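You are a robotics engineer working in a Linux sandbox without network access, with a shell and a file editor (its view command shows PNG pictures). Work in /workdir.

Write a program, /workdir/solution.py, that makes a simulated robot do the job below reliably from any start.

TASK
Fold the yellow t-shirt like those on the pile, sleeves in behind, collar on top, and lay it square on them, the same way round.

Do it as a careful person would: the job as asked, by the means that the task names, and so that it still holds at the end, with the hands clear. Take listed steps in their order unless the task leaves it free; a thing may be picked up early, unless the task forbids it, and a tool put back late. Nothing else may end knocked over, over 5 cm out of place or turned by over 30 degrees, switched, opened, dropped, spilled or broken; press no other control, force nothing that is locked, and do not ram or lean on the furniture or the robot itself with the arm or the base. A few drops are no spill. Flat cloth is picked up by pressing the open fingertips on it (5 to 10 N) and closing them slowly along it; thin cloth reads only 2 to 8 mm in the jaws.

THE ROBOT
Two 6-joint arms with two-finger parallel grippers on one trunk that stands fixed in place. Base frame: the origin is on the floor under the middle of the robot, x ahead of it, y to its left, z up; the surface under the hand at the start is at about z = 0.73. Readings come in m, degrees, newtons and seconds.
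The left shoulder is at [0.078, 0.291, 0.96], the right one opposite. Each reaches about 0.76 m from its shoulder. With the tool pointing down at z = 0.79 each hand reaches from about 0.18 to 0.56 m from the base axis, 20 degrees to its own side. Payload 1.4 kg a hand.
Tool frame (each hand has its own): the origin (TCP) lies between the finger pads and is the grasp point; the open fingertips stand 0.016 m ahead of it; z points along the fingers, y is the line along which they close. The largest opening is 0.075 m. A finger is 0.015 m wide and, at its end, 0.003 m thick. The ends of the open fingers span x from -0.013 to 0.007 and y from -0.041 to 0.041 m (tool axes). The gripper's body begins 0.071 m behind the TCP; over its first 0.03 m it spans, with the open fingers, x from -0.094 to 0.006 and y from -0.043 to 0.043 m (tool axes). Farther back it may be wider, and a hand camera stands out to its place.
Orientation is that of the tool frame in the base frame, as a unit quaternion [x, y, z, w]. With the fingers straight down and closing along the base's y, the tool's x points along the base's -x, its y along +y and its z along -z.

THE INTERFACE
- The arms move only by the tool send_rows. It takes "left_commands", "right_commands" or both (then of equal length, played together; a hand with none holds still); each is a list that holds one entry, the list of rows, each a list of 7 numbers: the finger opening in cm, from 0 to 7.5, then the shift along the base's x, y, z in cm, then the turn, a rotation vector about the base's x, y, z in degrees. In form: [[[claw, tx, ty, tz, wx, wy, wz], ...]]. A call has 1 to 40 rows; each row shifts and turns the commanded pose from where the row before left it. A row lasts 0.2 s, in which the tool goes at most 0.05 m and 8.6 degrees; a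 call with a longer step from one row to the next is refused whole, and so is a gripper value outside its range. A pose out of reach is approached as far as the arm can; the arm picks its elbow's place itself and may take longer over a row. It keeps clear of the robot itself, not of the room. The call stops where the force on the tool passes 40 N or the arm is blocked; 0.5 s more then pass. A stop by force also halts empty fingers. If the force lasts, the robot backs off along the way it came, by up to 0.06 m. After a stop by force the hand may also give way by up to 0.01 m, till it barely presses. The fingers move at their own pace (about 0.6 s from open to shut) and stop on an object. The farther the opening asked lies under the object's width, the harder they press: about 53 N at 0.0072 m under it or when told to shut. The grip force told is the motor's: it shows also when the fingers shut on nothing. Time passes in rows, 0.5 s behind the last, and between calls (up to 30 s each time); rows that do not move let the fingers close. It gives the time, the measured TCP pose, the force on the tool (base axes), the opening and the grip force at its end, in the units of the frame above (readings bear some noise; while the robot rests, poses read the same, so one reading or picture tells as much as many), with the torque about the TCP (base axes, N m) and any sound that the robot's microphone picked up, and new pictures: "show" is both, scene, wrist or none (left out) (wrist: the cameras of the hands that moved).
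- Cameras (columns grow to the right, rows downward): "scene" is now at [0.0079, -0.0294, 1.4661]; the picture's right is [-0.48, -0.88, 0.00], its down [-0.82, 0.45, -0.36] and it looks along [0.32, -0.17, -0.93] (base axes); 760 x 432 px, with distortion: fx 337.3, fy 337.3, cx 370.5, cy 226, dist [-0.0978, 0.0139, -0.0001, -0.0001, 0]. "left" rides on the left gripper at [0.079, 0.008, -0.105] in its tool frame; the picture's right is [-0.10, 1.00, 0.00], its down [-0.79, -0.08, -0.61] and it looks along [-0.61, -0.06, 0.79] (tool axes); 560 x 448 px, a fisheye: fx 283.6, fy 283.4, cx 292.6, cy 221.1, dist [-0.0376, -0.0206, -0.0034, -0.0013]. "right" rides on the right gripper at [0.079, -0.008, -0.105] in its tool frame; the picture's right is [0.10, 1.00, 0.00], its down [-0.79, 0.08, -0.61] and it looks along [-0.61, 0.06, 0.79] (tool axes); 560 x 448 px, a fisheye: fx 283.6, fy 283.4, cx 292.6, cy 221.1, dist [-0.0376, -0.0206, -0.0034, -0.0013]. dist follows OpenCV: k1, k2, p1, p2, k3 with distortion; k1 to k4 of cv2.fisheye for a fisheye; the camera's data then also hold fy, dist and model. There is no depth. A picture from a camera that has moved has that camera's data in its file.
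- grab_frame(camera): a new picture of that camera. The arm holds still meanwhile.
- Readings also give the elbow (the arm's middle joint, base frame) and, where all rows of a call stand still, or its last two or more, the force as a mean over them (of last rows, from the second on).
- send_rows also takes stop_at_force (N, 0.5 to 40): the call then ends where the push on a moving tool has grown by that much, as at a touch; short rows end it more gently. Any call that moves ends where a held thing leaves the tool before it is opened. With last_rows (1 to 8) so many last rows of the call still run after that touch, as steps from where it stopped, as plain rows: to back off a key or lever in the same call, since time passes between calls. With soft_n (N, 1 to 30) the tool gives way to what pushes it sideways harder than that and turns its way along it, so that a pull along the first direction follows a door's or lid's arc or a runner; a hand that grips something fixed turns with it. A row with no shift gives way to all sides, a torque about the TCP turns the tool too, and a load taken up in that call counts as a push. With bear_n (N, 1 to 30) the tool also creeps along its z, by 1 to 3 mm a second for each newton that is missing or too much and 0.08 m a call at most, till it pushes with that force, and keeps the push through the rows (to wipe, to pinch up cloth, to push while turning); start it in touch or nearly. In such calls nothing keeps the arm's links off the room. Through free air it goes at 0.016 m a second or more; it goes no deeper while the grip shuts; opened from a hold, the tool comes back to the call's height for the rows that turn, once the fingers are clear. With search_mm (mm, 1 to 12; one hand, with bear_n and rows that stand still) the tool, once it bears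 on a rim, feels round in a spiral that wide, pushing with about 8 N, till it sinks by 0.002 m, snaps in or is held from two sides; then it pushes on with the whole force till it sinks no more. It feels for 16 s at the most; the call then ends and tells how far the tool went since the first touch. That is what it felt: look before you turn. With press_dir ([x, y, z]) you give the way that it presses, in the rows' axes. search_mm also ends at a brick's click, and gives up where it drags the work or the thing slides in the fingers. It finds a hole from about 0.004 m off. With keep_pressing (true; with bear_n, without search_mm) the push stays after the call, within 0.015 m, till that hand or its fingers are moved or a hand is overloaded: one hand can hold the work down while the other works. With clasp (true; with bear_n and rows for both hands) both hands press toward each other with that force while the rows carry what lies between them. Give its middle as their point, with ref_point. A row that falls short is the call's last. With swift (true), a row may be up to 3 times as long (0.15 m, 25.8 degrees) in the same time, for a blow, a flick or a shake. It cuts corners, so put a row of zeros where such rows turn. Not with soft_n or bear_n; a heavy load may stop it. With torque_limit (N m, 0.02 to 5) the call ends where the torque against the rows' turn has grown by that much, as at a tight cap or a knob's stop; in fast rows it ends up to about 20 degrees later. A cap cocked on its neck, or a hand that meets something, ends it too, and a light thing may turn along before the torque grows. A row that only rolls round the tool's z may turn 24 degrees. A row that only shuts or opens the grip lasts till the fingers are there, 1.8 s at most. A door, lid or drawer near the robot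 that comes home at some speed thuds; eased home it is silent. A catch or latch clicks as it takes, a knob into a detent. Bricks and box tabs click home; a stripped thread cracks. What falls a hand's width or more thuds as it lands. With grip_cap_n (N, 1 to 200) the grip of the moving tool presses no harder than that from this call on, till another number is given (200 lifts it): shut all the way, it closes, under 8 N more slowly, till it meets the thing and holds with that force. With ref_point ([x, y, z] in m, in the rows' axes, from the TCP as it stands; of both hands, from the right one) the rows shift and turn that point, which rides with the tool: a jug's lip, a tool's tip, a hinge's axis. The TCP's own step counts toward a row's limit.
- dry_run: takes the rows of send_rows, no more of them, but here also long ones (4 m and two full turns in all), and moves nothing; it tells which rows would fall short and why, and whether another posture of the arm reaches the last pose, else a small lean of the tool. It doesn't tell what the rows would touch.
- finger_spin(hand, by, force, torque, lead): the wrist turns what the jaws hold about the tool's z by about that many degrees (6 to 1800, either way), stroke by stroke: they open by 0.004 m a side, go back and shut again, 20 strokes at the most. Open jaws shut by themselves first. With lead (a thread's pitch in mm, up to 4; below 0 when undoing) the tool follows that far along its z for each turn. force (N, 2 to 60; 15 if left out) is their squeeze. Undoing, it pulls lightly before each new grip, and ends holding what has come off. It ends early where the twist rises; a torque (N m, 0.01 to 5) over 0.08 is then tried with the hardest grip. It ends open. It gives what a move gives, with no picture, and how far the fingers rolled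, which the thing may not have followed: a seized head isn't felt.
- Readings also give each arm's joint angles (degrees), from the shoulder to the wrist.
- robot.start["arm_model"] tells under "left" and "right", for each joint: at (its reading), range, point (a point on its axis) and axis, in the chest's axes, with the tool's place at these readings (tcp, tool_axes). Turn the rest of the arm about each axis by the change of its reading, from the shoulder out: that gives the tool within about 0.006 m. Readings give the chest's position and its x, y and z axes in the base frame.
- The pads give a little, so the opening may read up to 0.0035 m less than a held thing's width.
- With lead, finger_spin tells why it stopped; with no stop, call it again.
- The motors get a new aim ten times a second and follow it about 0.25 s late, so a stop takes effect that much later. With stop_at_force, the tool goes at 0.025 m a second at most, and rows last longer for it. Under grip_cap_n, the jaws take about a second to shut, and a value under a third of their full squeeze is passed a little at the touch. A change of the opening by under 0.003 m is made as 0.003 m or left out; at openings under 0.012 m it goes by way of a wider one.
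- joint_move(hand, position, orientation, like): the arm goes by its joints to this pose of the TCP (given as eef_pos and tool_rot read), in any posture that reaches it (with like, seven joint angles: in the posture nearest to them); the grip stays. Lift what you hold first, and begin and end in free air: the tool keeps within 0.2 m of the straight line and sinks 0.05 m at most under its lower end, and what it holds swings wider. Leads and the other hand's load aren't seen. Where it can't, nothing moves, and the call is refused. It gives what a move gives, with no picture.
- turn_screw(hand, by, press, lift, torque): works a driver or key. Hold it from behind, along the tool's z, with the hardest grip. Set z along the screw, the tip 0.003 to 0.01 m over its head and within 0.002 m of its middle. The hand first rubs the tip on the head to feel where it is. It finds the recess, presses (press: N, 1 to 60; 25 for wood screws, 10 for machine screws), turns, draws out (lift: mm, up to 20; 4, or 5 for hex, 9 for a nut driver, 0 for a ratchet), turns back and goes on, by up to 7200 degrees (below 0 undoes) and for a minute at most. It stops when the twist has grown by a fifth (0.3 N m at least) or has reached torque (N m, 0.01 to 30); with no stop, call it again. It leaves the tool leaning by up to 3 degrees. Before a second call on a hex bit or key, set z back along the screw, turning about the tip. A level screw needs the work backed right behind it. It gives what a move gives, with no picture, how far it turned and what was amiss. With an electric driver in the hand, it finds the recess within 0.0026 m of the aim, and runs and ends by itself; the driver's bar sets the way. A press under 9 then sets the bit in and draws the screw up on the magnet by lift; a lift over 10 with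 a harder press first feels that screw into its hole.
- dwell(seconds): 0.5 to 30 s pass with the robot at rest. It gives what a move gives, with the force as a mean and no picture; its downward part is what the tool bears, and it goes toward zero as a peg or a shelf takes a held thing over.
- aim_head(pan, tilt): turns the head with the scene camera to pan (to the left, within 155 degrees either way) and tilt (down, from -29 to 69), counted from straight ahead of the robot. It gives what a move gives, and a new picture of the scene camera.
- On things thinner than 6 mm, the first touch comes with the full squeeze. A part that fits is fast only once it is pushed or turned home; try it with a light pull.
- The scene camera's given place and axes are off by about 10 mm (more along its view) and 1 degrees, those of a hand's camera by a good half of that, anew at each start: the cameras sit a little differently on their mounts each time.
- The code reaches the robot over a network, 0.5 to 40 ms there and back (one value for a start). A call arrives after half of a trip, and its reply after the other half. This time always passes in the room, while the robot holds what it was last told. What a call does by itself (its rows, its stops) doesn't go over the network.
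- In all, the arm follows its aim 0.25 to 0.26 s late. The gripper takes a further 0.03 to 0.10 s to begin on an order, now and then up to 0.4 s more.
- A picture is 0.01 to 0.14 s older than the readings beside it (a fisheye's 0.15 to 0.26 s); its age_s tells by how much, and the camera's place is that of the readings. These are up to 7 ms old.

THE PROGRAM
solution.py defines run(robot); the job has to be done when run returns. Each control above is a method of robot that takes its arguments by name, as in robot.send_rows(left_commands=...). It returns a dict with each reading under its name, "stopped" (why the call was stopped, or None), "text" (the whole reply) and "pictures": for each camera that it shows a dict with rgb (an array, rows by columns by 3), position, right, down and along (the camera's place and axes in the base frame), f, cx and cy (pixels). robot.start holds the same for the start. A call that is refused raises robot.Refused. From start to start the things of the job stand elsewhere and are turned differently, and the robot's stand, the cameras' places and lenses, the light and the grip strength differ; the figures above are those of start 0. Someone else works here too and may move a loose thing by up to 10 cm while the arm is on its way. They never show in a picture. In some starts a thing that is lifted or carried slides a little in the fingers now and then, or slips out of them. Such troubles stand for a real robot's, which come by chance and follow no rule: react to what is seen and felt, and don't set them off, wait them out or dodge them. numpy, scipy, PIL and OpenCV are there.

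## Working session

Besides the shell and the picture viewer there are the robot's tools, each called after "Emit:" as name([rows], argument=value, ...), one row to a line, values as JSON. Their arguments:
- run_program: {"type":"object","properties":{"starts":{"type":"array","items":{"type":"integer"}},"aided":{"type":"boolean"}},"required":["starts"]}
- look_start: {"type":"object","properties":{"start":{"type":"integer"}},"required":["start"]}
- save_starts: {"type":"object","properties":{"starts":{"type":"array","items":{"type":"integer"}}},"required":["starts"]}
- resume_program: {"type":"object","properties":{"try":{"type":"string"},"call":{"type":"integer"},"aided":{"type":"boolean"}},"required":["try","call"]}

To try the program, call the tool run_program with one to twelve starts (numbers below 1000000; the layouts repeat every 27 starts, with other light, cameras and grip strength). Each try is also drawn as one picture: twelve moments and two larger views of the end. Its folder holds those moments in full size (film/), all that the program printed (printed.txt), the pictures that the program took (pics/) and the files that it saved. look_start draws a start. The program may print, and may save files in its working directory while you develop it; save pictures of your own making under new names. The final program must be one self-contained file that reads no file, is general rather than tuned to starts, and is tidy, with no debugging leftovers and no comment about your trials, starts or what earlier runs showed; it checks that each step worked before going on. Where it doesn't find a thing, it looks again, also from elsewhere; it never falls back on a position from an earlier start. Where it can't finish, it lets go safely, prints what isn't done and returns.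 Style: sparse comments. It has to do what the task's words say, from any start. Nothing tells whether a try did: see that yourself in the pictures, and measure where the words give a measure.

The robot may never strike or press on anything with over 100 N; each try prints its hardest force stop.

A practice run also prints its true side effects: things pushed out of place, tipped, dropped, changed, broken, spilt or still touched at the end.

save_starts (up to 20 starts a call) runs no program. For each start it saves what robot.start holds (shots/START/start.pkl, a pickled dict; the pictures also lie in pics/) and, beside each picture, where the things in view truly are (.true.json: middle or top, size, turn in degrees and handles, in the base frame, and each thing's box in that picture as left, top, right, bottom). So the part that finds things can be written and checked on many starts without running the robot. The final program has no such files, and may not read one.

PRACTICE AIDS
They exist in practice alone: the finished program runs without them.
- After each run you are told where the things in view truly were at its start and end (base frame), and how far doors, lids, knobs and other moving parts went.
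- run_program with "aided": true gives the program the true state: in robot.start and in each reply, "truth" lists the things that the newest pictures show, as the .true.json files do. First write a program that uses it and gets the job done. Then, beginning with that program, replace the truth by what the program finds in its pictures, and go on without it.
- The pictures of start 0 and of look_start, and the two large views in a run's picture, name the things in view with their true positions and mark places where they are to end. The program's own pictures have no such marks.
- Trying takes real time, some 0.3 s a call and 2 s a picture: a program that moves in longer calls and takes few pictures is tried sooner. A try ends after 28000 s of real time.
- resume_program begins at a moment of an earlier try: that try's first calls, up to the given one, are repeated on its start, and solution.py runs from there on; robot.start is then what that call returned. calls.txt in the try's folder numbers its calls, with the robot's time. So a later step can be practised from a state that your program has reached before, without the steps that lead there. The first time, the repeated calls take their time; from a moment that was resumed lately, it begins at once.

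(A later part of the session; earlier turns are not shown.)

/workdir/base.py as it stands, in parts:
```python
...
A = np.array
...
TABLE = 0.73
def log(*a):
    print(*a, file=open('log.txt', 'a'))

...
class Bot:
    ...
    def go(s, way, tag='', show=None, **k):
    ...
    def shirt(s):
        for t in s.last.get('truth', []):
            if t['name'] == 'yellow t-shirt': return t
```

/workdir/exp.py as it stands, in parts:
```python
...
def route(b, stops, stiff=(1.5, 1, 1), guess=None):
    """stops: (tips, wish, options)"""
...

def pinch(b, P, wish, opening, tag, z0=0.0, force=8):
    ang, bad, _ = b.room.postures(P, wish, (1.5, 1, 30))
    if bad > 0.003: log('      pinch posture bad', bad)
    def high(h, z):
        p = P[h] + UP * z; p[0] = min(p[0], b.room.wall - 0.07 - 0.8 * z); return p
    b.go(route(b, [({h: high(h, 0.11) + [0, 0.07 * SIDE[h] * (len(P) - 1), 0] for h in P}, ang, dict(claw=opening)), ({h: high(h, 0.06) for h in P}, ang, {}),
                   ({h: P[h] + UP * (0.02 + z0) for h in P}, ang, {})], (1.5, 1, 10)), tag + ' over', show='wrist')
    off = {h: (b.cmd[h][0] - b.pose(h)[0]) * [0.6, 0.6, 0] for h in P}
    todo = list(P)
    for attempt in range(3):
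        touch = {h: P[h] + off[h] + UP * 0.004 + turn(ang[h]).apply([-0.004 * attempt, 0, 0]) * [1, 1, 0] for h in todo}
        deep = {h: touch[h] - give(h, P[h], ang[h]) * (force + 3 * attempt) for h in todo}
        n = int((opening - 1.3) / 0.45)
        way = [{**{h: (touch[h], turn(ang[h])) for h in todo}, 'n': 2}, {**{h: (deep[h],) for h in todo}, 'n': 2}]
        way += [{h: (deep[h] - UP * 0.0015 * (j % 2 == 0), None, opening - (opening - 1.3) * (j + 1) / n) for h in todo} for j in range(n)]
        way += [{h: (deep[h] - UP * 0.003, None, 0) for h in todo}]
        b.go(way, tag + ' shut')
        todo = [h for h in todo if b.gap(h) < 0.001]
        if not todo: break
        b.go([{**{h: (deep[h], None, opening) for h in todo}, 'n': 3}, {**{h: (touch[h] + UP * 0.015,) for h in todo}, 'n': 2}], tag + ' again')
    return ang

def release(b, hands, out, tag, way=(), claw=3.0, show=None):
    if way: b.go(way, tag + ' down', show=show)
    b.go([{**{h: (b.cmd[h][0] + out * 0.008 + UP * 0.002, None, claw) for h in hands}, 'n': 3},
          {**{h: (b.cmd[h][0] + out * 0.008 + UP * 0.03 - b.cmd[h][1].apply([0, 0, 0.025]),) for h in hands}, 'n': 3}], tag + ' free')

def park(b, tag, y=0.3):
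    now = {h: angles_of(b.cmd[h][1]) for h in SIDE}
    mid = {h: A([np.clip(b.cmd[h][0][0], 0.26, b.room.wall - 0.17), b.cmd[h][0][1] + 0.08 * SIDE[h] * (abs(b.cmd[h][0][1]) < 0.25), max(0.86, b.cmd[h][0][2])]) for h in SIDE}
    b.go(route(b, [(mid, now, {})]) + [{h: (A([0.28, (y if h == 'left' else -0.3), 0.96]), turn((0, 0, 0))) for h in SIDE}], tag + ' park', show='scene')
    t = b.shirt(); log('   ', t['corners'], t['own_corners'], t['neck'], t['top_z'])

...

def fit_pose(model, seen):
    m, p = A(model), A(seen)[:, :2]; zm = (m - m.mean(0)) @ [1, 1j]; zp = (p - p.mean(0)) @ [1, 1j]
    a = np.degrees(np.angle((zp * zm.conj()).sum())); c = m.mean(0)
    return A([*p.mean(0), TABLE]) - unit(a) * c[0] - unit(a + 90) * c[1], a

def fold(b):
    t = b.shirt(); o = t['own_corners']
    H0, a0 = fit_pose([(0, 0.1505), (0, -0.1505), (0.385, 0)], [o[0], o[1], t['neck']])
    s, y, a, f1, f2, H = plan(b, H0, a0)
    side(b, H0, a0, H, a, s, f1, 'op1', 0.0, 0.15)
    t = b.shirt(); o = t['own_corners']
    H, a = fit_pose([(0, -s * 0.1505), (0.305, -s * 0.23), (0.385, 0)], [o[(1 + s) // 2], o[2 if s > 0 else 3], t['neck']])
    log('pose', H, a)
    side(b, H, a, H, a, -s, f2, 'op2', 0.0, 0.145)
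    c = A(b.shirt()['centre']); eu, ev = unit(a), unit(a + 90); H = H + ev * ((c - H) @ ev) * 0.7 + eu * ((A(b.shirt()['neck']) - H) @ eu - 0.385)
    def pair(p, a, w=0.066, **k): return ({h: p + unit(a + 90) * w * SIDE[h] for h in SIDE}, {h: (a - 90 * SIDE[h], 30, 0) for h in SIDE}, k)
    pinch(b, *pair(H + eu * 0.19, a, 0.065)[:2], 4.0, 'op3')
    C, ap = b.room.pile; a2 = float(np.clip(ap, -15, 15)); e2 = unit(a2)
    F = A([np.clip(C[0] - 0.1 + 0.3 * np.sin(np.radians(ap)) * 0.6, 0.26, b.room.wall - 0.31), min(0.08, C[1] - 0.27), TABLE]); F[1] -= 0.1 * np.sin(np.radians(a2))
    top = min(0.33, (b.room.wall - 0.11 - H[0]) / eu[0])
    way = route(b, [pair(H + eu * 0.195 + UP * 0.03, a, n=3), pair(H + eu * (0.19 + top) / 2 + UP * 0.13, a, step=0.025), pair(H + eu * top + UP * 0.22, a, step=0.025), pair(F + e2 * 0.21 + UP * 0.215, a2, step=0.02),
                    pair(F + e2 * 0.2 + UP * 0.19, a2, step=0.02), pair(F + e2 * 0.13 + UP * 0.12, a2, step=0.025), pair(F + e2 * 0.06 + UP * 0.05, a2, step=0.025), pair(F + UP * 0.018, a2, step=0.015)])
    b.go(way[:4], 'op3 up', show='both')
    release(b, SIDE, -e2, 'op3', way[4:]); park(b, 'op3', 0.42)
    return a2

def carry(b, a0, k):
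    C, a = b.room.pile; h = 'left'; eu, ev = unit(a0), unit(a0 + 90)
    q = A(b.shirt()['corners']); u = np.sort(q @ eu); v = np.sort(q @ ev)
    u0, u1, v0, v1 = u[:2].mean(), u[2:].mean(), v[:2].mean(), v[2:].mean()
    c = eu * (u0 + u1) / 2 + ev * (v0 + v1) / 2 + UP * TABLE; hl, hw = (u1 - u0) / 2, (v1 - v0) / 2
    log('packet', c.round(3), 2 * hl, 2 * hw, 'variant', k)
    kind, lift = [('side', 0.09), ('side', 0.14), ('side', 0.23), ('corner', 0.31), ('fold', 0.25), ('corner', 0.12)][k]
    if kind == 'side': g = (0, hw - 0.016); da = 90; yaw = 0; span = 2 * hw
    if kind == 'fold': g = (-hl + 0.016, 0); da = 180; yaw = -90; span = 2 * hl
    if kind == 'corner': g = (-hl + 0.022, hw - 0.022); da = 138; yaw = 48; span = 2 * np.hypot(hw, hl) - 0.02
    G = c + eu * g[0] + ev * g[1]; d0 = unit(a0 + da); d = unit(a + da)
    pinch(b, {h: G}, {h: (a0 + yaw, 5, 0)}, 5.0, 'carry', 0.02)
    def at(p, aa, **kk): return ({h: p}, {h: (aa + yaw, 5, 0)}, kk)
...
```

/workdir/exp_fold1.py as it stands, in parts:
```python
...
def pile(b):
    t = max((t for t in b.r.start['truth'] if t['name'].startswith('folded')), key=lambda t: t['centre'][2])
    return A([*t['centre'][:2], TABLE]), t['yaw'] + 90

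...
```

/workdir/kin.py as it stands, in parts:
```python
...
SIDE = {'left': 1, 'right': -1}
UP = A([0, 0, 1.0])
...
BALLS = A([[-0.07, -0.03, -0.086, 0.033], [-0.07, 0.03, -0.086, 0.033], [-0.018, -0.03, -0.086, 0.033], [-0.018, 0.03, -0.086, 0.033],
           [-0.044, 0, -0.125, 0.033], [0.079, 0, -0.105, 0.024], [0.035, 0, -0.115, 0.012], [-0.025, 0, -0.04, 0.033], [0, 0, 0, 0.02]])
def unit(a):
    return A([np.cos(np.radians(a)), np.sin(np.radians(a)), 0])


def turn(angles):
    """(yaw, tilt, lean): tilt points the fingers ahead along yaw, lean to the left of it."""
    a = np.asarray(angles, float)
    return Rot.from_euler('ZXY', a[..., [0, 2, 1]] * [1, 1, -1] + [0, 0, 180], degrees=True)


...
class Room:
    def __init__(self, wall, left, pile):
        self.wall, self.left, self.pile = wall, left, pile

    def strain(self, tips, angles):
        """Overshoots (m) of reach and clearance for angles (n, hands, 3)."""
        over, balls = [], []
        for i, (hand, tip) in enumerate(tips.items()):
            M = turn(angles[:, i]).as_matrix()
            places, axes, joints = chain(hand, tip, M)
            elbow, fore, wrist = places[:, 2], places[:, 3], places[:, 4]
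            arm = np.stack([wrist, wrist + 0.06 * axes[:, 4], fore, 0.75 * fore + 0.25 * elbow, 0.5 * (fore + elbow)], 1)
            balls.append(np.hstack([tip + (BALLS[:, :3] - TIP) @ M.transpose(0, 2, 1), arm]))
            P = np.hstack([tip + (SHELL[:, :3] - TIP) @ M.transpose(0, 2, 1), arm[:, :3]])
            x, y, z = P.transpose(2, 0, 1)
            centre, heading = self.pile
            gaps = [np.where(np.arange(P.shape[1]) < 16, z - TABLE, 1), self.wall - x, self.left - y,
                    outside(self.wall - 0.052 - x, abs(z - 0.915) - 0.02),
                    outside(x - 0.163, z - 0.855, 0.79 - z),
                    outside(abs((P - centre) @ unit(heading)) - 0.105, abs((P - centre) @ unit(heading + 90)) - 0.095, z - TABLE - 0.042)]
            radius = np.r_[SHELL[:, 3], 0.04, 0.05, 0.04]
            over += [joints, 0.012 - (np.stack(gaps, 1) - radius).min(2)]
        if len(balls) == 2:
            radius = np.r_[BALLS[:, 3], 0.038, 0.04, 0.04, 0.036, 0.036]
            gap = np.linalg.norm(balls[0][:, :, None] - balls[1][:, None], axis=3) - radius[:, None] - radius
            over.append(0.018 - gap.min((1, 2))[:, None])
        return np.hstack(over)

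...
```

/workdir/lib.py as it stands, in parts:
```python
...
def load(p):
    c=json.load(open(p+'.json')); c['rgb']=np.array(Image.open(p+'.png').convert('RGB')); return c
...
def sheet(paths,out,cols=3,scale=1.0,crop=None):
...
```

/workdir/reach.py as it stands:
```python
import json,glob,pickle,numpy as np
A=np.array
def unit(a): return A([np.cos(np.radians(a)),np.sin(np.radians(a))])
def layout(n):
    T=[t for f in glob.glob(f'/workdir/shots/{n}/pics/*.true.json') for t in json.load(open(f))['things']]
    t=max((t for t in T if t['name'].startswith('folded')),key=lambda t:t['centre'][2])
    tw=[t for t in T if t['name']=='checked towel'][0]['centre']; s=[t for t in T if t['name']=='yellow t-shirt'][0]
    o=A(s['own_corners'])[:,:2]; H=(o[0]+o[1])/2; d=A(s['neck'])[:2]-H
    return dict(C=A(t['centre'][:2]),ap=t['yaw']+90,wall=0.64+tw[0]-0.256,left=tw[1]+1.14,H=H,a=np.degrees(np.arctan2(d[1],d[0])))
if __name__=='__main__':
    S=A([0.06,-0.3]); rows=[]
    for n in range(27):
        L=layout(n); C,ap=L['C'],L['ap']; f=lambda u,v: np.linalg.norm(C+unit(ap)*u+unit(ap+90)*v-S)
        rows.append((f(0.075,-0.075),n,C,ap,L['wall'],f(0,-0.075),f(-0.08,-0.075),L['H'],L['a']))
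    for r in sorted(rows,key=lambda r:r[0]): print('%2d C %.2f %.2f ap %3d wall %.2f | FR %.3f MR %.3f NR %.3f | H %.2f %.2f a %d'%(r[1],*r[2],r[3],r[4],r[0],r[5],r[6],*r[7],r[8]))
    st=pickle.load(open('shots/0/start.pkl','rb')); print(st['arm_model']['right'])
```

View /workdir/v/a.png

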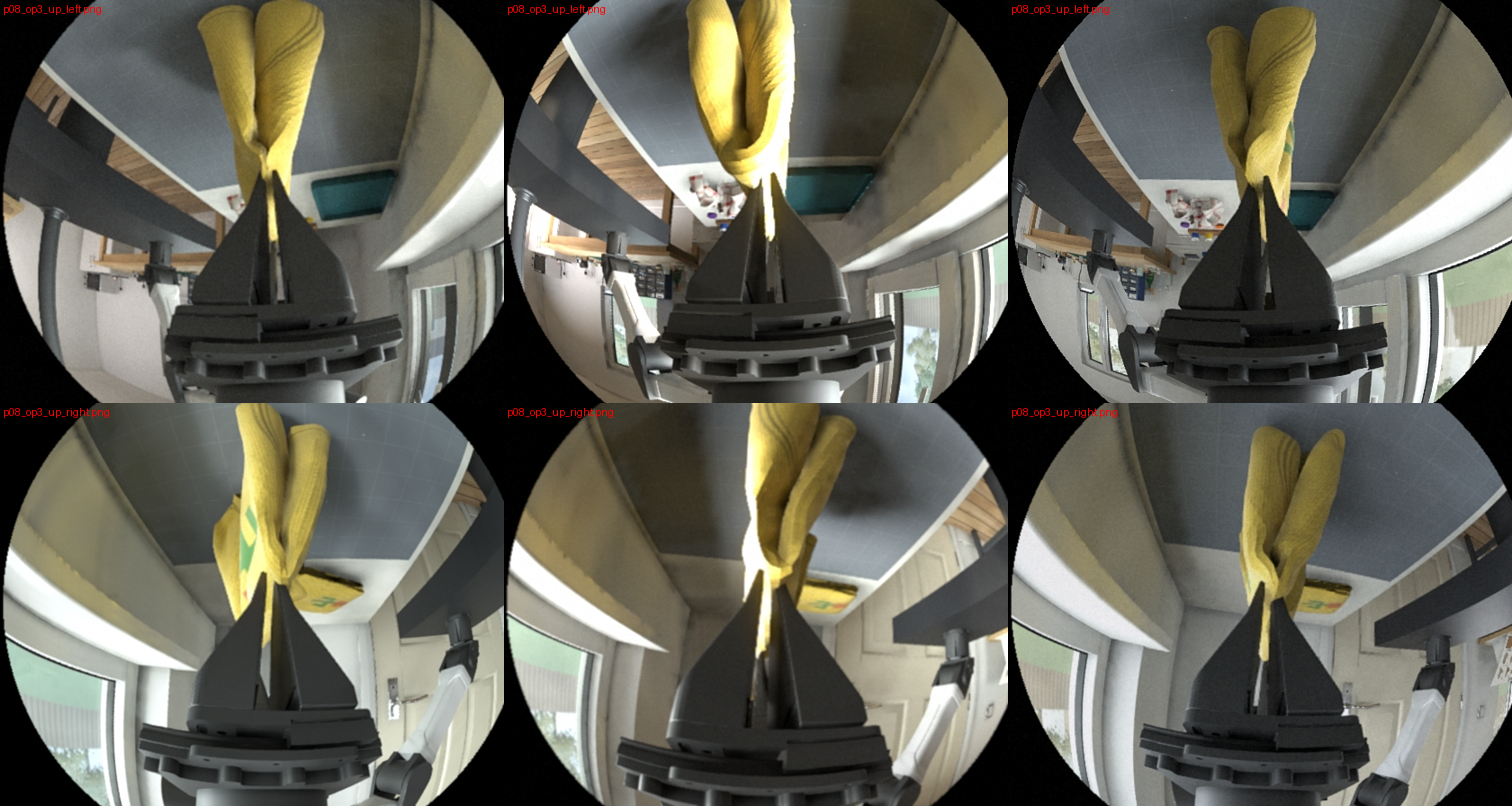

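```bash
cd /workdir; python3 - <<'E'
t=open('kin.py').read()
t=t.replace("""            arm = np.stack([wrist, wrist + 0.06 * axes[:, 4], fore, 0.75 * fore + 0.25 * elbow, 0.5 * (fore + elbow)], 1)
""","""            along = (elbow - fore) / 0.2521
            arm = np.stack([wrist, wrist + 0.064 * axes[:, 4], fore, elbow]
                           + [fore + along * s + np.cross(axes[:, 2], along) * (0.55 * s - 0.026) for s in (0.04, 0.08, 0.12, 0.16, 0.2)], 1)
""")
t=t.replace("radius = np.r_[BALLS[:, 3], 0.038, 0.04, 0.04, 0.036, 0.036]","radius = np.r_[BALLS[:, 3], 0.04, 0.042, 0.046, 0.058, 0.031, 0.041, 0.051, 0.062, 0.072]")
t=t.replace("z - TABLE - 0.042)]","z - TABLE - self.height)]").replace("self.wall, self.left, self.pile = wall, left, pile","self.wall, self.left, self.pile, self.height = wall, left, pile, 0.042")
open('kin.py','w').write(t)
t=open('exp_010.py').read()
t=t[:t.index('def fit_pose')]
t=t.replace("def pinch(b, P, wish, opening, tag, z0=0.0, force=8):","def pinch(b, P, wish, opening, tag, z0=0.0, force=8, sweep=None):")
t=t.replace("""        way += [{h: (deep[h] - UP * 0.0015 * (j % 2 == 0), None, opening - (opening - 1.3) * (j + 1) / n) for h in todo} for j in range(n)]
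        way += [{h: (deep[h] - UP * 0.003, None, 0) for h in todo}]
""","""        sw = sweep or {h: 0 * UP for h in P}
        way += [{h: (deep[h] - UP * 0.0015 * (j % 2 == 0) + sw[h] * (1 - 1.3 / opening) * (j + 1) / n, None, opening - (opening - 1.3) * (j + 1) / n) for h in todo} for j in range(n)]
        way += [{h: (deep[h] - UP * 0.003 + sw[h], None, 0) for h in todo}]
""")
t+='''
def fit_pose(model, seen):
    m, p = A(model), A(seen)[:, :2]; zm = (m - m.mean(0)) @ [1, 1j]; zp = (p - p.mean(0)) @ [1, 1j]
    a = np.degrees(np.angle((zp * zm.conj()).sum())); c = m.mean(0)
    return A([*p.mean(0), TABLE]) - unit(a) * c[0] - unit(a + 90) * c[1], a

def radial(h, p): return np.degrees(np.arctan2(p[1] - 0.3 * SIDE[h], p[0] - 0.06))

def stack(b):
    t = b.shirt(); o = A(t['own_corners']); N = A([*t['neck'][:2], TABLE]); d = N - (o[0] + o[1]) / 2
    q = A(t['corners']); a = np.degrees(np.arctan2(d[1], d[0])); eu, ev = unit(a), unit(a + 90)
    log('strip', N, a, q)
    ug = min(0.352, 0.385 + (b.room.wall - 0.075 - N[0]) / eu[0]); G = N + eu * (ug - 0.385); w = 0.068
    P = {h: G + ev * SIDE[h] * 0.083 for h in SIDE}
    ang = pinch(b, P, {h: (a - 15 * SIDE[h], 35, 0) for h in SIDE}, 4.0, 'op3', sweep={h: -ev * SIDE[h] * 0.015 for h in SIDE})
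    C, ap = b.room.pile; e2 = unit(ap)
    def pair(p, a, tilt, **k):
        tips = {h: p + unit(a + 90) * w * SIDE[h] for h in SIDE}
        return (tips, {h: ((a - 15 * SIDE[h] + radial(h, tips[h])) / 2, tilt, 0) for h in SIDE}, k)
    def on(u, z, tilt, **k): return pair(C + e2 * u + UP * (0.041 + z), ap, tilt, **k)
    mid = A([0.42, G[1], TABLE]); L = ug
    up = [pair(G + UP * 0.03 - eu * 0.008, a, 35, n=3), pair(G + (mid - G) * 0.5 + UP * 0.13, a, 40, step=0.025), pair(G + (mid - G) * 0.85 + UP * 0.26, a, 55, step=0.025), pair(mid + UP * (L + 0.07), a, 70, step=0.025)]
    b.go(route(b, up, (1, 0.5, 1)), 'op3 up', show='both')
    b.go(route(b, [pair((mid + C + e2 * 0.07) / 2 + UP * (L + 0.075), (a + ap) / 2, 70, step=0.025), on(0.07, L + 0.03, 70, step=0.02), on(0.07, L + 0.025, 70, n=3)], (1, 0.5, 1)), 'op3 above', show='both')
    b.go(route(b, [on(0.07, L, 70, step=0.015), on(0.035, L - 0.02, 70, step=0.02), on(-0.03, L - 0.09, 60, step=0.02), on(-0.095, L - 0.16, 50, step=0.02)], (1, 0.5, 1)), 'op3 half', show='both')
    b.room.height = 0.06; end = 0.105 - (0.397 - ug)
    b.go(route(b, [on(-0.09, L - 0.185, 50, step=0.015), on(-0.04, 0.13, 45, step=0.02), on(0.02, 0.07, 40, step=0.02), on(end, 0.025, 35, step=0.015)], (1, 0.5, 1)), 'op3 down', show='both')
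    b.go([{**{h: (b.cmd[h][0] - UP * 0.012,) for h in SIDE}, 'n': 2}, {**{h: (b.cmd[h][0] - UP * 0.012 + unit(ap + 90) * SIDE[h] * 0.012, None, 3.5) for h in SIDE}, 'n': 4},
          {**{h: (b.cmd[h][0] + unit(ap + 90) * SIDE[h] * 0.015 + UP * 0.04,) for h in SIDE}, 'n': 3}], 'op3 free')
    b.go([{h: (b.cmd[h][0] + UP * 0.06 + A([-0.04, 0.04 * SIDE[h], 0]),) for h in SIDE}, {'left': (A([0.2, 0.58, 1.0]), turn((45, 20, 0))), 'right': (A([0.3, -0.1, 0.96]), turn((20, 20, 0)))}], 'away', show='scene')
    t = b.shirt(); log('   ', t['corners'], t['own_corners'], t['neck'], t['top_z'])

LAYOUT = None
def run(robot):
    b = Bot(robot); L = LAYOUT
    b.room = Room(L['wall'], L['left'], (A([*L['C'], TABLE]), L['ap']))
    stack(b)
'''
open('exp.py','w').write(t)
open('setlay.py','w').write('''import sys,re,reach
L={k:(v.tolist() if hasattr(v,'tolist') else v) for k,v in reach.layout(int(sys.argv[1])%27).items()}
t=re.sub(r'(?m)^LAYOUT = .*$','LAYOUT = %r'%L,open('exp.py').read()); open('exp.py','w').write(t)
''')
E
python3 setlay.py 14; cat base.py kin.py exp.py > solution.py; python3 fake.py 14; cut -c1-200 /tmp/log.txt; cut -c1-120 runs/010_start14/calls.txt; grep -n 'op2 park' runs/010_start{14,15,2,26}/log.txt | cut -c1-60
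```

```text
14 | cpu 0.8
strip [ 0.565 -0.051  0.73 ] 1.5622249168423987 [[ 0.184 -0.212  0.732]
 [ 0.492 -0.284  0.733]
 [ 0.48   0.177  0.733]
 [ 0.176  0.089  0.732]]
op3 over   r0 t2.5 | l 0.530 0.031 0.750 (-13 35 0) e[0 0 0] Fz 0 g 40.0/0 | r 0.534 -0.135 0.750 (16 35 0) e[0 0 0] Fz 1 g 40.0/0
op3 shut   r0 t5.2 | l 0.504 0.031 0.691 (-13 35 0) e[0 0 0] Fz 0 g 3.0/0 | r 0.506 -0.130 0.696 (16 35 0) e[0 0 0] Fz 1 g 3.0/0
op3 up     r0 t9.9 | l 0.418 0.016 1.152 (-25 70 0) e[0 0 0] Fz 0 g 3.0/0 | r 0.422 -0.120 1.152 (21 70 0) e[0 0 0] Fz 1 g 3.0/0
op3 above  r0 t15.0 | l 0.473 0.423 1.148 (-11 70 0) e[0 0 0] Fz 0 g 3.0/0 | r 0.416 0.300 1.148 (29 94 0) e[0 0 0] Fz 1 g 3.0/0
op3 half   r0 t18.5 | l 0.324 0.493 0.963 (-1 51 0) e[0 0 0] Fz 0 g 3.0/0 | r 0.266 0.370 0.963 (37 75 3) e[0 0 0] Fz 1 g 3.0/0
op3 down   r1 t22.2 | l 0.464 0.427 0.796 (-7 45 0) e[0 0 0] Fz 0 g 3.0/0 | r 0.407 0.304 0.796 (29 62 0) e[0 0 0] Fz 1 g 3.0/0
op3 free   r1 t24.5 | l 0.470 0.441 0.836 (-7 45 0) e[0 0 0] Fz 0 g 35.0/0 | r 0.400 0.290 0.836 (29 62 0) e[0 0 0] Fz 1 g 35.0/0
away       r1 t27.6 | l 0.200 0.580 1.000 (45 20 0) e[0 0 0] Fz 0 g 35.0/0 | r 0.300 -0.100 0.960 (20 19 0) e[0 0 0] Fz 1 g 35.0/0
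    [[0.184, -0.212, 0.732], [0.492, -0.284, 0.733], [0.48, 0.177, 0.733], [0.176, 0.089, 0.732]] [[0.176, 0.089, 0.732], [0.184, -0.212, 0.732], [0.492, -0.284, 0.733], [0.48, 0.177, 0.733]] [0.565, 
1 1.2 s aim_head
2 10.3 s send_rows
3 13.5 s send_rows
4 16.4 s send_rows
5 20.2 s send_rows
6 21.9 s send_rows
7 24.6 s send_rows
8 28.5 s send_rows
9 31.6 s send_rows
10 34.6 s send_rows
11 38.6 s send_rows
12 40.4 s send_rows
13 43.3 s send_rows
14 47.4 s send_rows
15 51.1 s send_rows
16 55.3 s send_rows
17 59.6 s send_rows
18 61.4 s send_rows
19 65.3 s send_rows
20 68.1 s send_rows
21 71.5 s send_rows
22 75.8 s send_rows
23 79.0 s send_rows
24 81.3 s send_rows
25 84.6 s send_rows
runs/010_start14/log.txt:15:op2 park   r584 t43.3 | l 0.277 
runs/010_start15/log.txt:16:op2 park   r547 t45.1 | l 0.283 
runs/010_start2/log.txt:15:op2 park   r563 t40.9 | l 0.282 0
runs/010_start26/log.txt:18:op2 park   r553 t43.0 | l 0.279 
```

Emit:
resume_program(try="010_start14", call=13, aided=true)

```text
start 14: the program ran to its end; ended at 77 s after 8 calls; force stops 0; side effects: none; picture: runs/012_start14/film.png
truly, at the start (base frame, m): yellow t-shirt middle [0.385, -0.056, 0.732], its own corners (two of the hem, then the upper outer ends) [[0.176, 0.089, 0.732], [0.184, -0.212, 0.732], [0.492, -0.284, 0.733], [0.48, 0.177, 0.733]], the middle of its top edge [0.565, -0.051, 0.732], 100% lying open; checked towel middle [0.306, -0.441, 0.752], its own corners [[0.275, -0.335, 0.731], [0.234, -0.404, 0.731], [0.371, -0.559, 0.731], [0.386, -0.385, 0.737]], 22% lying open; folded yellow t-shirt middle [0.381, 0.391, 0.76], turned -115.0 degrees; folded yellow t-shirt middle [0.373, 0.398, 0.74], turned -118.0 degrees; teal tray middle [0.572, -0.46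, 0.742], turned -90.0 degrees
truly, at the end (base frame, m): yellow t-shirt middle [0.353, 0.382, 0.779], its own corners (two of the hem, then the upper outer ends) [[0.441, 0.463, 0.764], [0.321, 0.238, 0.732], [0.367, 0.358, 0.776], [0.396, 0.486, 0.781]], the middle of its top edge [0.471, 0.352, 0.772], 40% lying open; folded yellow t-shirt middle [0.381, 0.391, 0.76], turned -115.0 degrees; folded yellow t-shirt middle [0.373, 0.398, 0.74], turned -118.0 degrees; checked towel middle [0.306, -0.441, 0.752], its own corners [[0.275, -0.335, 0.731], [0.234, -0.404, 0.731], [0.371, -0.559, 0.731], [0.386, -0.385, 0.737]], 22% lying open
truly, parts that move: second window handle turns from 0 (shut) to 90 (open) degrees: 0 at the start, 0 to 0 on the way, 0 at the end; door lever turns from 0 (shut) to 40 (open) degrees: -0 at the start, -0 to -0 on the way, -0 at the end
```

```bash
cd /workdir; cut -c1-200 runs/012_start14/log.txt; python3 -c "
from lib import *
import glob
g=lambda s: glob.glob('runs/012_start14/p*'+s+'.png')[0]
sheet([g('up_scene'),g('above_scene'),g('half_scene'),g('down_scene'),g('away_scene'),g('up_left'),g('above_left'),g('half_left'),g('half_right')],'v/a.png',3,0.9,crop=(60,0,560,432))"
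```

```text
strip [ 0.551 -0.021  0.73 ] 1.2538797799796917 [[ 0.182 -0.105  0.747]
 [ 0.544 -0.11   0.747]
 [ 0.536  0.072  0.745]
 [ 0.18   0.06   0.732]]
op3 over   r6 t46.3 | l 0.518 0.064 0.758 (-14 35 0) e[2 3 8] Fz 1 g 39.2/0 | r 0.517 -0.105 0.758 (16 35 0) e[-3 -1  8] Fz 2 g 40.7/0
op3 shut   r41 t49.9 | l 0.526 0.047 0.742 (-13 44 -1) e[ 38 -12  47] Fz 9 g 4.3/13 | r 0.523 -0.091 0.738 (16 43 1) e[29 10 41] Fz 8 g 3.6/10
op3 up     r107 t54.7 | l 0.422 0.048 1.146 (-24 69 0) e[ 4  1 -6] Fz -4 g 4.0/13 | r 0.417 -0.092 1.144 (23 68 0) e[-4 -2 -8] Fz -3 g 3.6/9
op3 above  r166 t60.3 | l 0.474 0.425 1.151 (-11 70 0) e[0 2 3] Fz 0 g 4.0/12 | r 0.411 0.294 1.154 (29 94 0) e[-5 -5  6] Fz -1 g 3.6/9
op3 half   r213 t65.0 | l 0.330 0.495 0.972 (-2 53 0) e[6 3 9] Fz 1 g 4.0/12 | r 0.263 0.365 0.976 (36 75 3) e[-3 -4 13] Fz 0 g 3.6/9
op3 down   r270 t70.0 | l 0.461 0.430 0.799 (-8 45 0) e[-4  3  3] Fz 1 g 4.0/13 | r 0.398 0.302 0.803 (29 62 0) e[-8 -2  7] Fz 1 g 3.6/9
op3 free   r300 t73.4 | l 0.469 0.441 0.829 (-7 45 0) e[-2  0 -7] Fz -1 g 34.9/0 | r 0.395 0.289 0.830 (29 62 0) e[-5 -1 -6] Fz -1 g 34.6/0
away       r304 t76.6 | l 0.204 0.580 1.001 (43 21 0) e[4 0 1] Fz -2 g 34.9/0 | r 0.297 -0.099 0.959 (20 20 0) e[-3  1 -1] Fz 1 g 34.6/0
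    [[0.424, 0.269, 0.782], [0.493, 0.419, 0.781], [0.299, 0.498, 0.778], [0.244, 0.318, 0.781]] [[0.441, 0.463, 0.764], [0.321, 0.238, 0.732], [0.367, 0.358, 0.776], [0.396, 0.486, 0.781]] [0.471, 0.
```

View /workdir/v/a.png

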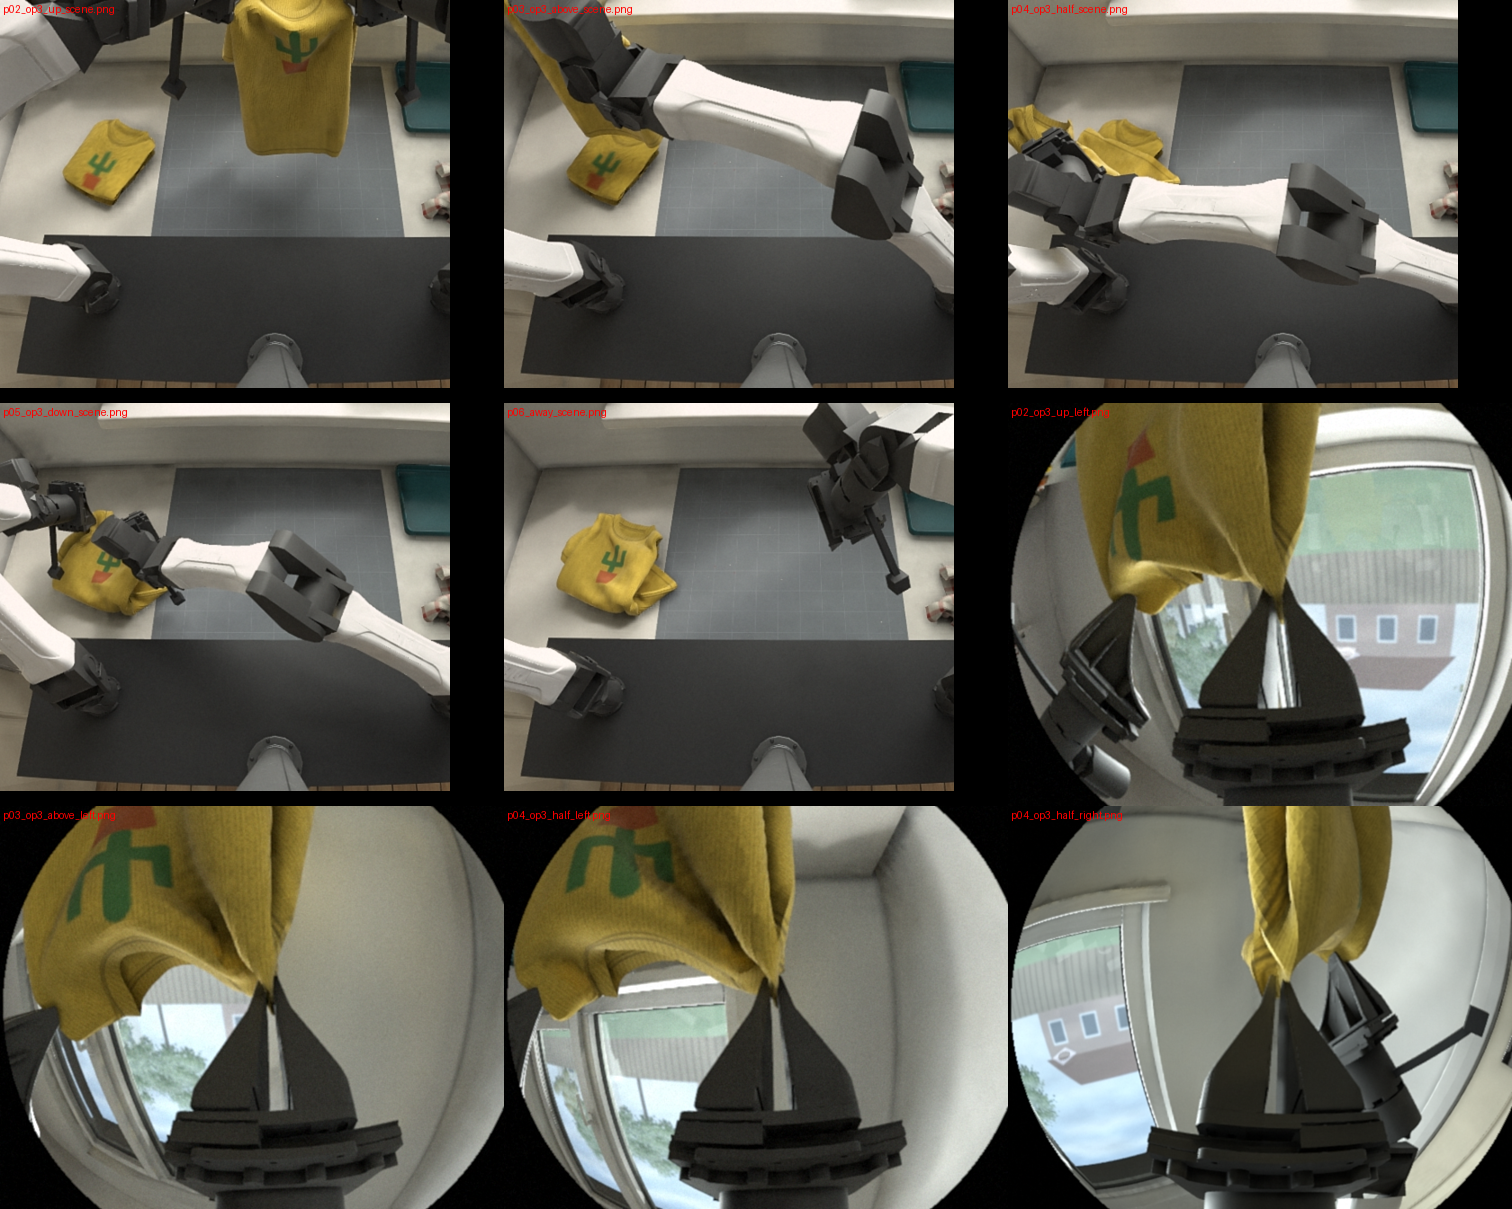

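```bash
cd /workdir; python3 - <<'E'
import reach,pickle
t=open('exp.py').read()
t=t[:t.index('def stack')]
t+='''
def pair(p, a, tilt, w=0.068, **k):
    tips = {h: p + unit(a + 90) * w * SIDE[h] for h in SIDE}
    return (tips, {h: ((a - 15 * SIDE[h] + radial(h, tips[h])) / 2, tilt, 0) for h in SIDE}, k)

def shoulders(b, G, a, tag, z0=0.0, w=0.083, opening=4.0, force=8):
    ev = unit(a + 90)
    pinch(b, {h: G + ev * SIDE[h] * w for h in SIDE}, {h: (a - 15 * SIDE[h], 25, 0) for h in SIDE}, opening, tag, z0, force, sweep={h: -ev * SIDE[h] * (w - 0.068) for h in SIDE})

def spread(b, a, tag, down=0.012):
    b.go([{**{h: (b.cmd[h][0] - UP * down,) for h in SIDE}, 'n': 2}, {**{h: (b.cmd[h][0] - UP * down + unit(a + 90) * SIDE[h] * 0.012, None, 3.5) for h in SIDE}, 'n': 4},
          {**{h: (b.cmd[h][0] + unit(a + 90) * SIDE[h] * 0.015 + UP * 0.04,) for h in SIDE}, 'n': 3}], tag + ' free')

def strip_pose(b):
    t = b.shirt(); o = A(t['own_corners']); N = A([*t['neck'][:2], TABLE]); d = N - (o[0] + o[1]) / 2
    return N, np.degrees(np.arctan2(d[1], d[0]))

def halve(b, k):
    N, a = strip_pose(b); eu, ev = unit(a), unit(a + 90); S = (1, 0.5, 1)
    if k in (0, 1, 3):
        L = min(0.352, 0.385 + (b.room.wall - 0.075 - N[0]) / eu[0]); G = N + eu * (L - 0.385)
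        shoulders(b, G, a, 'op3')
        c = {0: 0.06, 1: 0.085, 3: 0.055}[k]; pull = 0 if k == 3 else 2 * c - 0.01
        top = L - 0.197 + 0.015; h = L - c + 0.012
        x0 = max(0.255, G[0] - 0.3); O = G + eu * (x0 - G[0]) / eu[0]; run = pull + h - top; u0 = (G - O) @ eu
        at = lambda u, z, tilt, **kk: pair(O + eu * u + UP * z, a, tilt, **kk)
        up = [at(u0 - 0.008, 0.03, 30, n=3), at(min(u0 - 0.05, (b.room.wall - 0.13 - x0)), 0.13, 40, step=0.025), at(min(run, b.room.wall - 0.1 - x0), 0.24, 55, step=0.025), at(run, h, 60, step=0.02)]
        b.go(route(b, up, S), 'op3 up', show='scene')
        b.go(route(b, [at(pull, top, 35, step=0.02), at(0, top, 20, step=0.015)], S), 'op3 half', show='both')
        end = L - 0.197
        b.go(route(b, [at(0.008, top - 0.025, 20, step=0.015), at(end * 0.6, top * 0.45, 25, step=0.02), at(end, 0.022, 25, step=0.015)], S), 'op3 down')
        spread(b, a, 'op3')
    else:
        G = N + eu * (0.192 - 0.385); c = 0.07; h = 0.192 - c + 0.012
        def at(u, z, **kk): return ({hh: O + eu * u + UP * z + ev * 0.066 * SIDE[hh] for hh in SIDE}, {hh: (a - 90 * SIDE[hh], 30, 0) for hh in SIDE}, kk)
        O = G + eu * (0.245 - G[0]) / eu[0]; u0 = (G - O) @ eu; run = 2 * c - 0.01 + h - 0.025
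        pinch(b, *at(u0, 0)[:2], 4.0, 'op3')
        b.go(route(b, [at(u0 + 0.005, 0.03, n=3), at((u0 + run) / 2 + 0.01, h * 0.7, step=0.02), at(run, h, step=0.02)]), 'op3 up', show='both')
        release(b, SIDE, -eu, 'op3', route(b, [at(2 * c - 0.01, 0.035, step=0.02), at(0.02, 0.03, step=0.015), at(0, 0.018, step=0.015)]))
    park(b, 'op3', 0.42)
    return a

def stack(b, a):
    t = b.shirt(); N = A([*t['neck'][:2], TABLE]); eu = unit(a); G = N - eu * 0.04
    shoulders(b, G, a, 'op4', 0.02, 0.088, 5.0, 11)
    C, ap = b.room.pile; e2 = unit(ap); S = (1, 0.5, 1); L = 0.15
    def on(u, z, tilt, **k): return pair(C + e2 * u + UP * (0.041 + z), ap, tilt, **k)
    up = [pair(G + UP * 0.04 - eu * 0.008, a, 25, n=3), pair(G - eu * 0.06 + UP * 0.14, a, 30, step=0.025), pair(G - eu * 0.08 + UP * (L + 0.08), a, 40, step=0.025)]
    b.go(route(b, up, S), 'op4 up', show='both')
    b.go(route(b, [on(-0.09, L + 0.035, 45, step=0.025), on(-0.09, L + 0.03, 45, n=2), on(-0.088, L, 45, step=0.015), on(-0.04, L - 0.035, 45, step=0.02), on(0.02, 0.07, 40, step=0.02), on(0.052, 0.028, 30, step=0.015)], S), 'op4 down', show='both')
    spread(b, ap, 'op4')
    b.go([{h: (b.cmd[h][0] + UP * 0.06 + A([-0.04, 0.04 * SIDE[h], 0]),) for h in SIDE}, {'left': (A([0.2, 0.58, 1.0]), turn((45, 20, 0))), 'right': (A([0.3, -0.1, 0.96]), turn((20, 20, 0)))}], 'away', show='scene')
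    t = b.shirt(); log('   ', t['corners'], t['own_corners'], t['neck'], t['top_z'])

LAYOUT = None
def run(robot):
    b = Bot(robot); k, L = LAYOUT[round(robot.start['pictures']['scene']['f'], 2)]
    b.room = Room(L['wall'], L['left'], (A([*L['C'], TABLE]), L['ap']))
    if k >= 10: b.room.pile = (A([0.36, 0.3, TABLE]) * 0 + b.room.pile[0], L['ap'])
    stack(b, halve(b, k))
'''
open('exp.py','w').write(t)
open('setlay.py','w').write('''import sys,re,reach,pickle
V={}
for a in sys.argv[1:]:
    s,k=map(int,a.split(':')); st=pickle.load(open(f'shots/{s}/start.pkl','rb'))
    V[round(st['pictures']['scene']['f'],2)]=(k,{n:(v.round(3).tolist() if hasattr(v,'tolist') else v) for n,v in reach.layout(s%27).items()})
assert len(V)==len(sys.argv)-1
t=re.sub(r'(?m)^LAYOUT = .*$','LAYOUT = %r'%V,open('exp.py').read()); open('exp.py','w').write(t)
''')
E
python3 setlay.py 14:0 26:1 2:2 15:3; cat base.py kin.py exp.py > solution.py; for s in 14 26 2 15; do python3 fake.py $s | cut -c1-300; grep 'op3' /tmp/log.txt | cut -c1-130; done; for s in 26 2 15; do grep -E '43.0|40.9|45.1' runs/010_start$s/calls.txt; done
```

```text
14 | cpu 1.6
op3 over   r0 t2.5 | l 0.530 0.031 0.750 (-13 24 0) e[0 0 0] Fz 0 g 40.0/0 | r 0.534 -0.135 0.750 (16 25 0) e[0 0 0] Fz 1 g 40.0/0
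op3 shut   r0 t5.2 | l 0.507 0.029 0.694 (-13 24 0) e[0 0 0] Fz 0 g 3.0/0 | r 0.509 -0.129 0.699 (16 25 0) e[0 0 0] Fz 1 g 3.0/0
op3 up     r0 t9.1 | l 0.497 0.015 1.034 (-23 60 0) e[0 0 0] Fz 0 g 3.0/0 | r 0.501 -0.121 1.034 (19 60 0) e[0 0 0] Fz 1 g 3.0/0
op3 half   r1 t13.2 | l 0.253 0.009 0.900 (-32 34 -1) e[0 0 0] Fz 0 g 3.0/0 | r 0.257 -0.127 0.900 (26 33 1) e[0 0 0] Fz 1 g 3.0/0
op3 down   r1 t16.5 | l 0.408 0.013 0.752 (-30 32 -2) e[0 0 0] Fz 0 g 3.0/0 | r 0.412 -0.123 0.752 (24 24 3) e[0 0 0] Fz 1 g 3.0/0
op3 free   r1 t18.8 | l 0.408 0.028 0.792 (-30 32 -2) e[0 0 0] Fz 0 g 35.0/0 | r 0.412 -0.138 0.792 (24 24 3) e[0 0 0] Fz 1 g 35.0
op3 park   r1 t21.7 | l 0.280 0.420 0.960 (0 0 0) e[0 0 0] Fz 0 g 35.0/0 | r 0.280 -0.300 0.960 (0 0 0) e[0 0 0] Fz 1 g 35.0/0
26 | cpu 1.3
op3 over   r0 t2.7 | l 0.553 0.070 0.750 (-15 37 0) e[0 0 0] Fz -0 g 40.0/0 | r 0.553 -0.096 0.750 (14 37 0) e[0 0 0] Fz -0 g 40.0
op3 shut   r0 t5.4 | l 0.525 0.069 0.690 (-15 37 0) e[0 0 0] Fz -0 g 3.0/0 | r 0.524 -0.093 0.691 (14 37 0) e[0 0 0] Fz -0 g 3.0/0
op3 up     r0 t8.9 | l 0.524 0.055 1.009 (-21 60 0) e[0 0 0] Fz -0 g 3.0/0 | r 0.524 -0.081 1.009 (20 60 0) e[0 0 0] Fz -0 g 3.0/0
op3 half   r0 t13.2 | l 0.255 0.056 0.900 (-31 32 -2) e[0 0 0] Fz -0 g 3.0/0 | r 0.255 -0.080 0.900 (29 32 1) e[0 0 0] Fz -0 g 3.0
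op3 down   r1 t16.5 | l 0.410 0.056 0.752 (-26 31 -3) e[0 0 0] Fz -0 g 3.0/0 | r 0.410 -0.080 0.752 (24 30 2) e[0 0 0] Fz -0 g 3.0
op3 free   r1 t18.8 | l 0.410 0.071 0.792 (-26 31 -3) e[0 0 0] Fz -0 g 35.0/0 | r 0.410 -0.095 0.792 (24 30 2) e[0 0 0] Fz -0 g 35
op3 park   r1 t21.5 | l 0.280 0.420 0.960 (0 0 0) e[0 0 0] Fz -0 g 35.0/0 | r 0.280 -0.300 0.960 (0 0 0) e[0 0 0] Fz -0 g 35.0/0
2 | cpu 1.3 |       posture {'left': ([0.391, 0.522, 0.799], [13.0, 30.0, 0.0]), 'right': ([0.408, 0.387, 0.799], [49.0, 77.0, 45.0])} bad 0.010 10
op3 over   r0 t4.1 | l 0.400 0.080 0.750 (-78 29 0) e[0 0 0] Fz -1 g 40.0/0 | r 0.426 -0.050 0.750 (101 29 0) e[0 0 0] Fz 0 g 40.0
op3 shut   r0 t6.8 | l 0.381 0.092 0.710 (-78 29 0) e[0 0 0] Fz -1 g 3.0/0 | r 0.409 -0.061 0.707 (101 29 0) e[0 0 0] Fz 0 g 3.0/0
op3 up     r0 t9.3 | l 0.466 0.093 0.864 (-78 29 0) e[0 0 0] Fz -1 g 3.0/0 | r 0.492 -0.036 0.864 (101 29 0) e[0 0 0] Fz 0 g 3.0/0
op3 down   r0 t13.4 | l 0.232 0.046 0.748 (-79 29 -4) e[0 0 0] Fz -1 g 3.0/0 | r 0.258 -0.083 0.748 (101 29 0) e[0 0 0] Fz 0 g 3.0
op3 free   r0 t15.1 | l 0.224 0.057 0.800 (-79 29 -4) e[0 0 0] Fz -1 g 30.0/0 | r 0.253 -0.097 0.800 (101 29 0) e[0 0 0] Fz 0 g 30
op3 park   r0 t19.0 | l 0.280 0.420 0.960 (0 0 0) e[0 0 0] Fz -1 g 30.0/0 | r 0.280 -0.300 0.960 (0 0 0) e[0 0 0] Fz 0 g 30.0/0
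15 | cpu 1.8 |       posture {'left': ([0.382, 0.544, 0.841], [12.0, 40.0, 0.0]), 'right': ([0.386, 0.408, 0.841], [63.0, 91.0, 8.0])} bad 0.010 10 |       posture {'left': ([0.414, 0.545, 0.799], [11.0, 30.0, 0.0]), 'right': ([0.418, 0.409, 0.799], [46.0, 79.0, 51.0])} bad 0.031 10
op3 over   r0 t3.1 | l 0.609 0.170 0.750 (-15 26 0) e[0 0 0] Fz 0 g 40.0/0 | r 0.607 0.004 0.750 (14 36 0) e[0 0 0] Fz -0 g 40.0/0
op3 shut   r0 t5.8 | l 0.582 0.161 0.690 (-15 26 0) e[0 0 0] Fz 0 g 3.0/0 | r 0.580 0.003 0.679 (14 35 0) e[0 0 0] Fz -0 g 3.0/0
op3 up     r0 t10.1 | l 0.448 0.157 1.039 (-18 60 0) e[0 0 0] Fz 0 g 3.0/0 | r 0.446 0.021 1.039 (26 60 0) e[0 0 0] Fz -0 g 3.0/0
op3 half   r0 t12.8 | l 0.309 0.160 0.900 (-22 35 0) e[0 0 0] Fz 0 g 3.0/0 | r 0.307 0.024 0.900 (33 35 0) e[0 0 0] Fz -0 g 3.0/0
op3 down   r1 t16.1 | l 0.464 0.157 0.752 (-18 23 -3) e[0 0 0] Fz 0 g 3.0/0 | r 0.462 0.021 0.752 (28 31 2) e[0 0 0] Fz -0 g 3.0/0
op3 free   r1 t18.4 | l 0.464 0.172 0.792 (-18 23 -3) e[0 0 0] Fz 0 g 35.0/0 | r 0.462 0.006 0.792 (28 31 2) e[0 0 0] Fz -0 g 35.0
op3 park   r1 t21.1 | l 0.280 0.420 0.960 (0 0 0) e[0 0 0] Fz 0 g 35.0/0 | r 0.280 -0.300 0.960 (0 0 0) e[0 0 0] Fz -0 g 35.0/0
13 43.0 s send_rows
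13 40.9 s send_rows
14 45.1 s send_rows
13 45.1 s send_rows
```

```bash
cd /workdir; python3 - <<'E'
t=open('exp.py').read()
t=t.replace("""    def on(u, z, tilt, **k): return pair(C + e2 * u + UP * (0.041 + z), ap, tilt, **k)
    up = [pair(G + UP * 0.04""","""    d = (C + e2 * 0.052 - unit(ap + 90) * 0.068 - A([0.06, -0.3, 0])) * [1, 1, 0]; short = d * max(0, 1 - 0.725 / np.linalg.norm(d)); log('short', short)
    def on(u, z, tilt, **k): return pair(C - short + e2 * u + UP * (0.041 + z), ap, tilt, **k)
    up = [pair(G + UP * 0.04""")
t=t.replace("""    spread(b, ap, 'op4')
""","""    if short.any():
        spread(b, ap, 'op4', hands=['right'])
        b.go([{'right': (b.cmd['right'][0] + A([-0.05, -0.2, 0.08]),)}], 'op4 short', show='scene')
        b.go([{'left': (b.cmd['left'][0] + short,), 'step': 0.012}], 'op4 drag')
        spread(b, ap, 'op4', hands=['left'])
    else: spread(b, ap, 'op4')
""")
i,j=t.index('def spread'),t.index('def strip_pose')
t=t[:i]+t[i:j].replace('down=0.012','down=0.012, hands=SIDE').replace('in SIDE','in hands')+t[j:]
open('exp.py','w').write(t)
E
cat base.py kin.py exp.py > solution.py; for s in 14 26 2 15; do python3 fake.py $s | cut -c1-300; done; grep 'op4\|short' /tmp/log.txt | cut -c1-130; sed -n 12,15p runs/010_start15/calls.txt
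```

```text
14 | cpu 1.1
26 | cpu 1.0
2 | cpu 0.5
15 | cpu 1.2
op4 over   r1 t24.4 | l 0.602 0.175 0.770 (-15 25 0) e[0 0 0] Fz 0 g 50.0/0 | r 0.600 -0.001 0.770 (14 34 0) e[0 0 0] Fz -0 g 50.0
op4 shut   r1 t27.7 | l 0.566 0.163 0.677 (-15 25 0) e[0 0 0] Fz 0 g 3.0/0 | r 0.563 -0.002 0.662 (14 33 0) e[0 0 0] Fz -0 g 3.0/0
short [0.03125715 0.06183159 0.        ]
op4 up     r1 t30.6 | l 0.522 0.156 0.960 (-16 40 0) e[0 0 0] Fz 0 g 3.0/0 | r 0.520 0.020 0.960 (24 40 0) e[0 0 0] Fz -0 g 3.0/0
op4 down   r1 t37.9 | l 0.382 0.483 0.799 (8 30 0) e[0 0 0] Fz 0 g 3.0/0 | r 0.387 0.347 0.799 (44 66 3) e[0 0 0] Fz -0 g 3.0/0
op4 free   r1 t40.2 | r 0.388 0.332 0.839 (44 66 3) e[0 0 0] Fz -0 g 35.0/0
op4 short  r1 t41.9 | r 0.338 0.132 0.919 (44 66 3) e[0 0 0] Fz -0 g 35.0/0
op4 drag   r1 t43.6 | l 0.414 0.545 0.799 (8 30 0) e[0 0 0] Fz 0 g 3.0/0
op4 free   r1 t45.9 | l 0.413 0.560 0.839 (8 30 0) e[0 0 0] Fz 0 g 35.0/0
12 42.0 s send_rows
13 45.1 s send_rows
14 49.3 s send_rows
15 53.1 s send_rows
```

Emit:
resume_program(try="010_start14", call=13, aided=true)

```text
start 14: the program ran to its end; ended at 93 s after 13 calls; force stops 0; side effects: none; picture: runs/013_start14/film.png
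truly, at the start (base frame, m): yellow t-shirt middle [0.385, -0.056, 0.732], its own corners (two of the hem, then the upper outer ends) [[0.176, 0.089, 0.732], [0.184, -0.212, 0.732], [0.492, -0.284, 0.733], [0.48, 0.177, 0.733]], the middle of its top edge [0.565, -0.051, 0.732], 100% lying open; checked towel middle [0.306, -0.441, 0.752], its own corners [[0.275, -0.335, 0.731], [0.234, -0.404, 0.731], [0.371, -0.559, 0.731], [0.386, -0.385, 0.737]], 22% lying open; folded yellow t-shirt middle [0.381, 0.391, 0.76], turned -115.0 degrees; folded yellow t-shirt middle [0.373, 0.398, 0.74], turned -118.0 degrees; teal tray middle [0.572, -0.46, 0.742], turned -90.0 degrees
truly, at the end (base frame, m): yellow t-shirt middle [0.342, 0.36, 0.777], its own corners (two of the hem, then the upper outer ends) [[0.277, 0.303, 0.742], [0.254, 0.289, 0.732], [0.352, 0.311, 0.737], [0.444, 0.447, 0.772]], the middle of its top edge [0.474, 0.347, 0.772], 39% lying open; folded yellow t-shirt middle [0.381, 0.391, 0.76], turned -115.0 degrees; folded yellow t-shirt middle [0.373, 0.398, 0.74], turned -118.0 degrees; checked towel middle [0.306, -0.441, 0.752], its own corners [[0.275, -0.335, 0.731], [0.234, -0.404, 0.731], [0.371, -0.559, 0.731], [0.386, -0.385, 0.737]], 22% lying open
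truly, parts that move: door lever turns from 0 (shut) to 40 (open) degrees: -0 at the start, -0 to -0 on the way, -0 at the end
```

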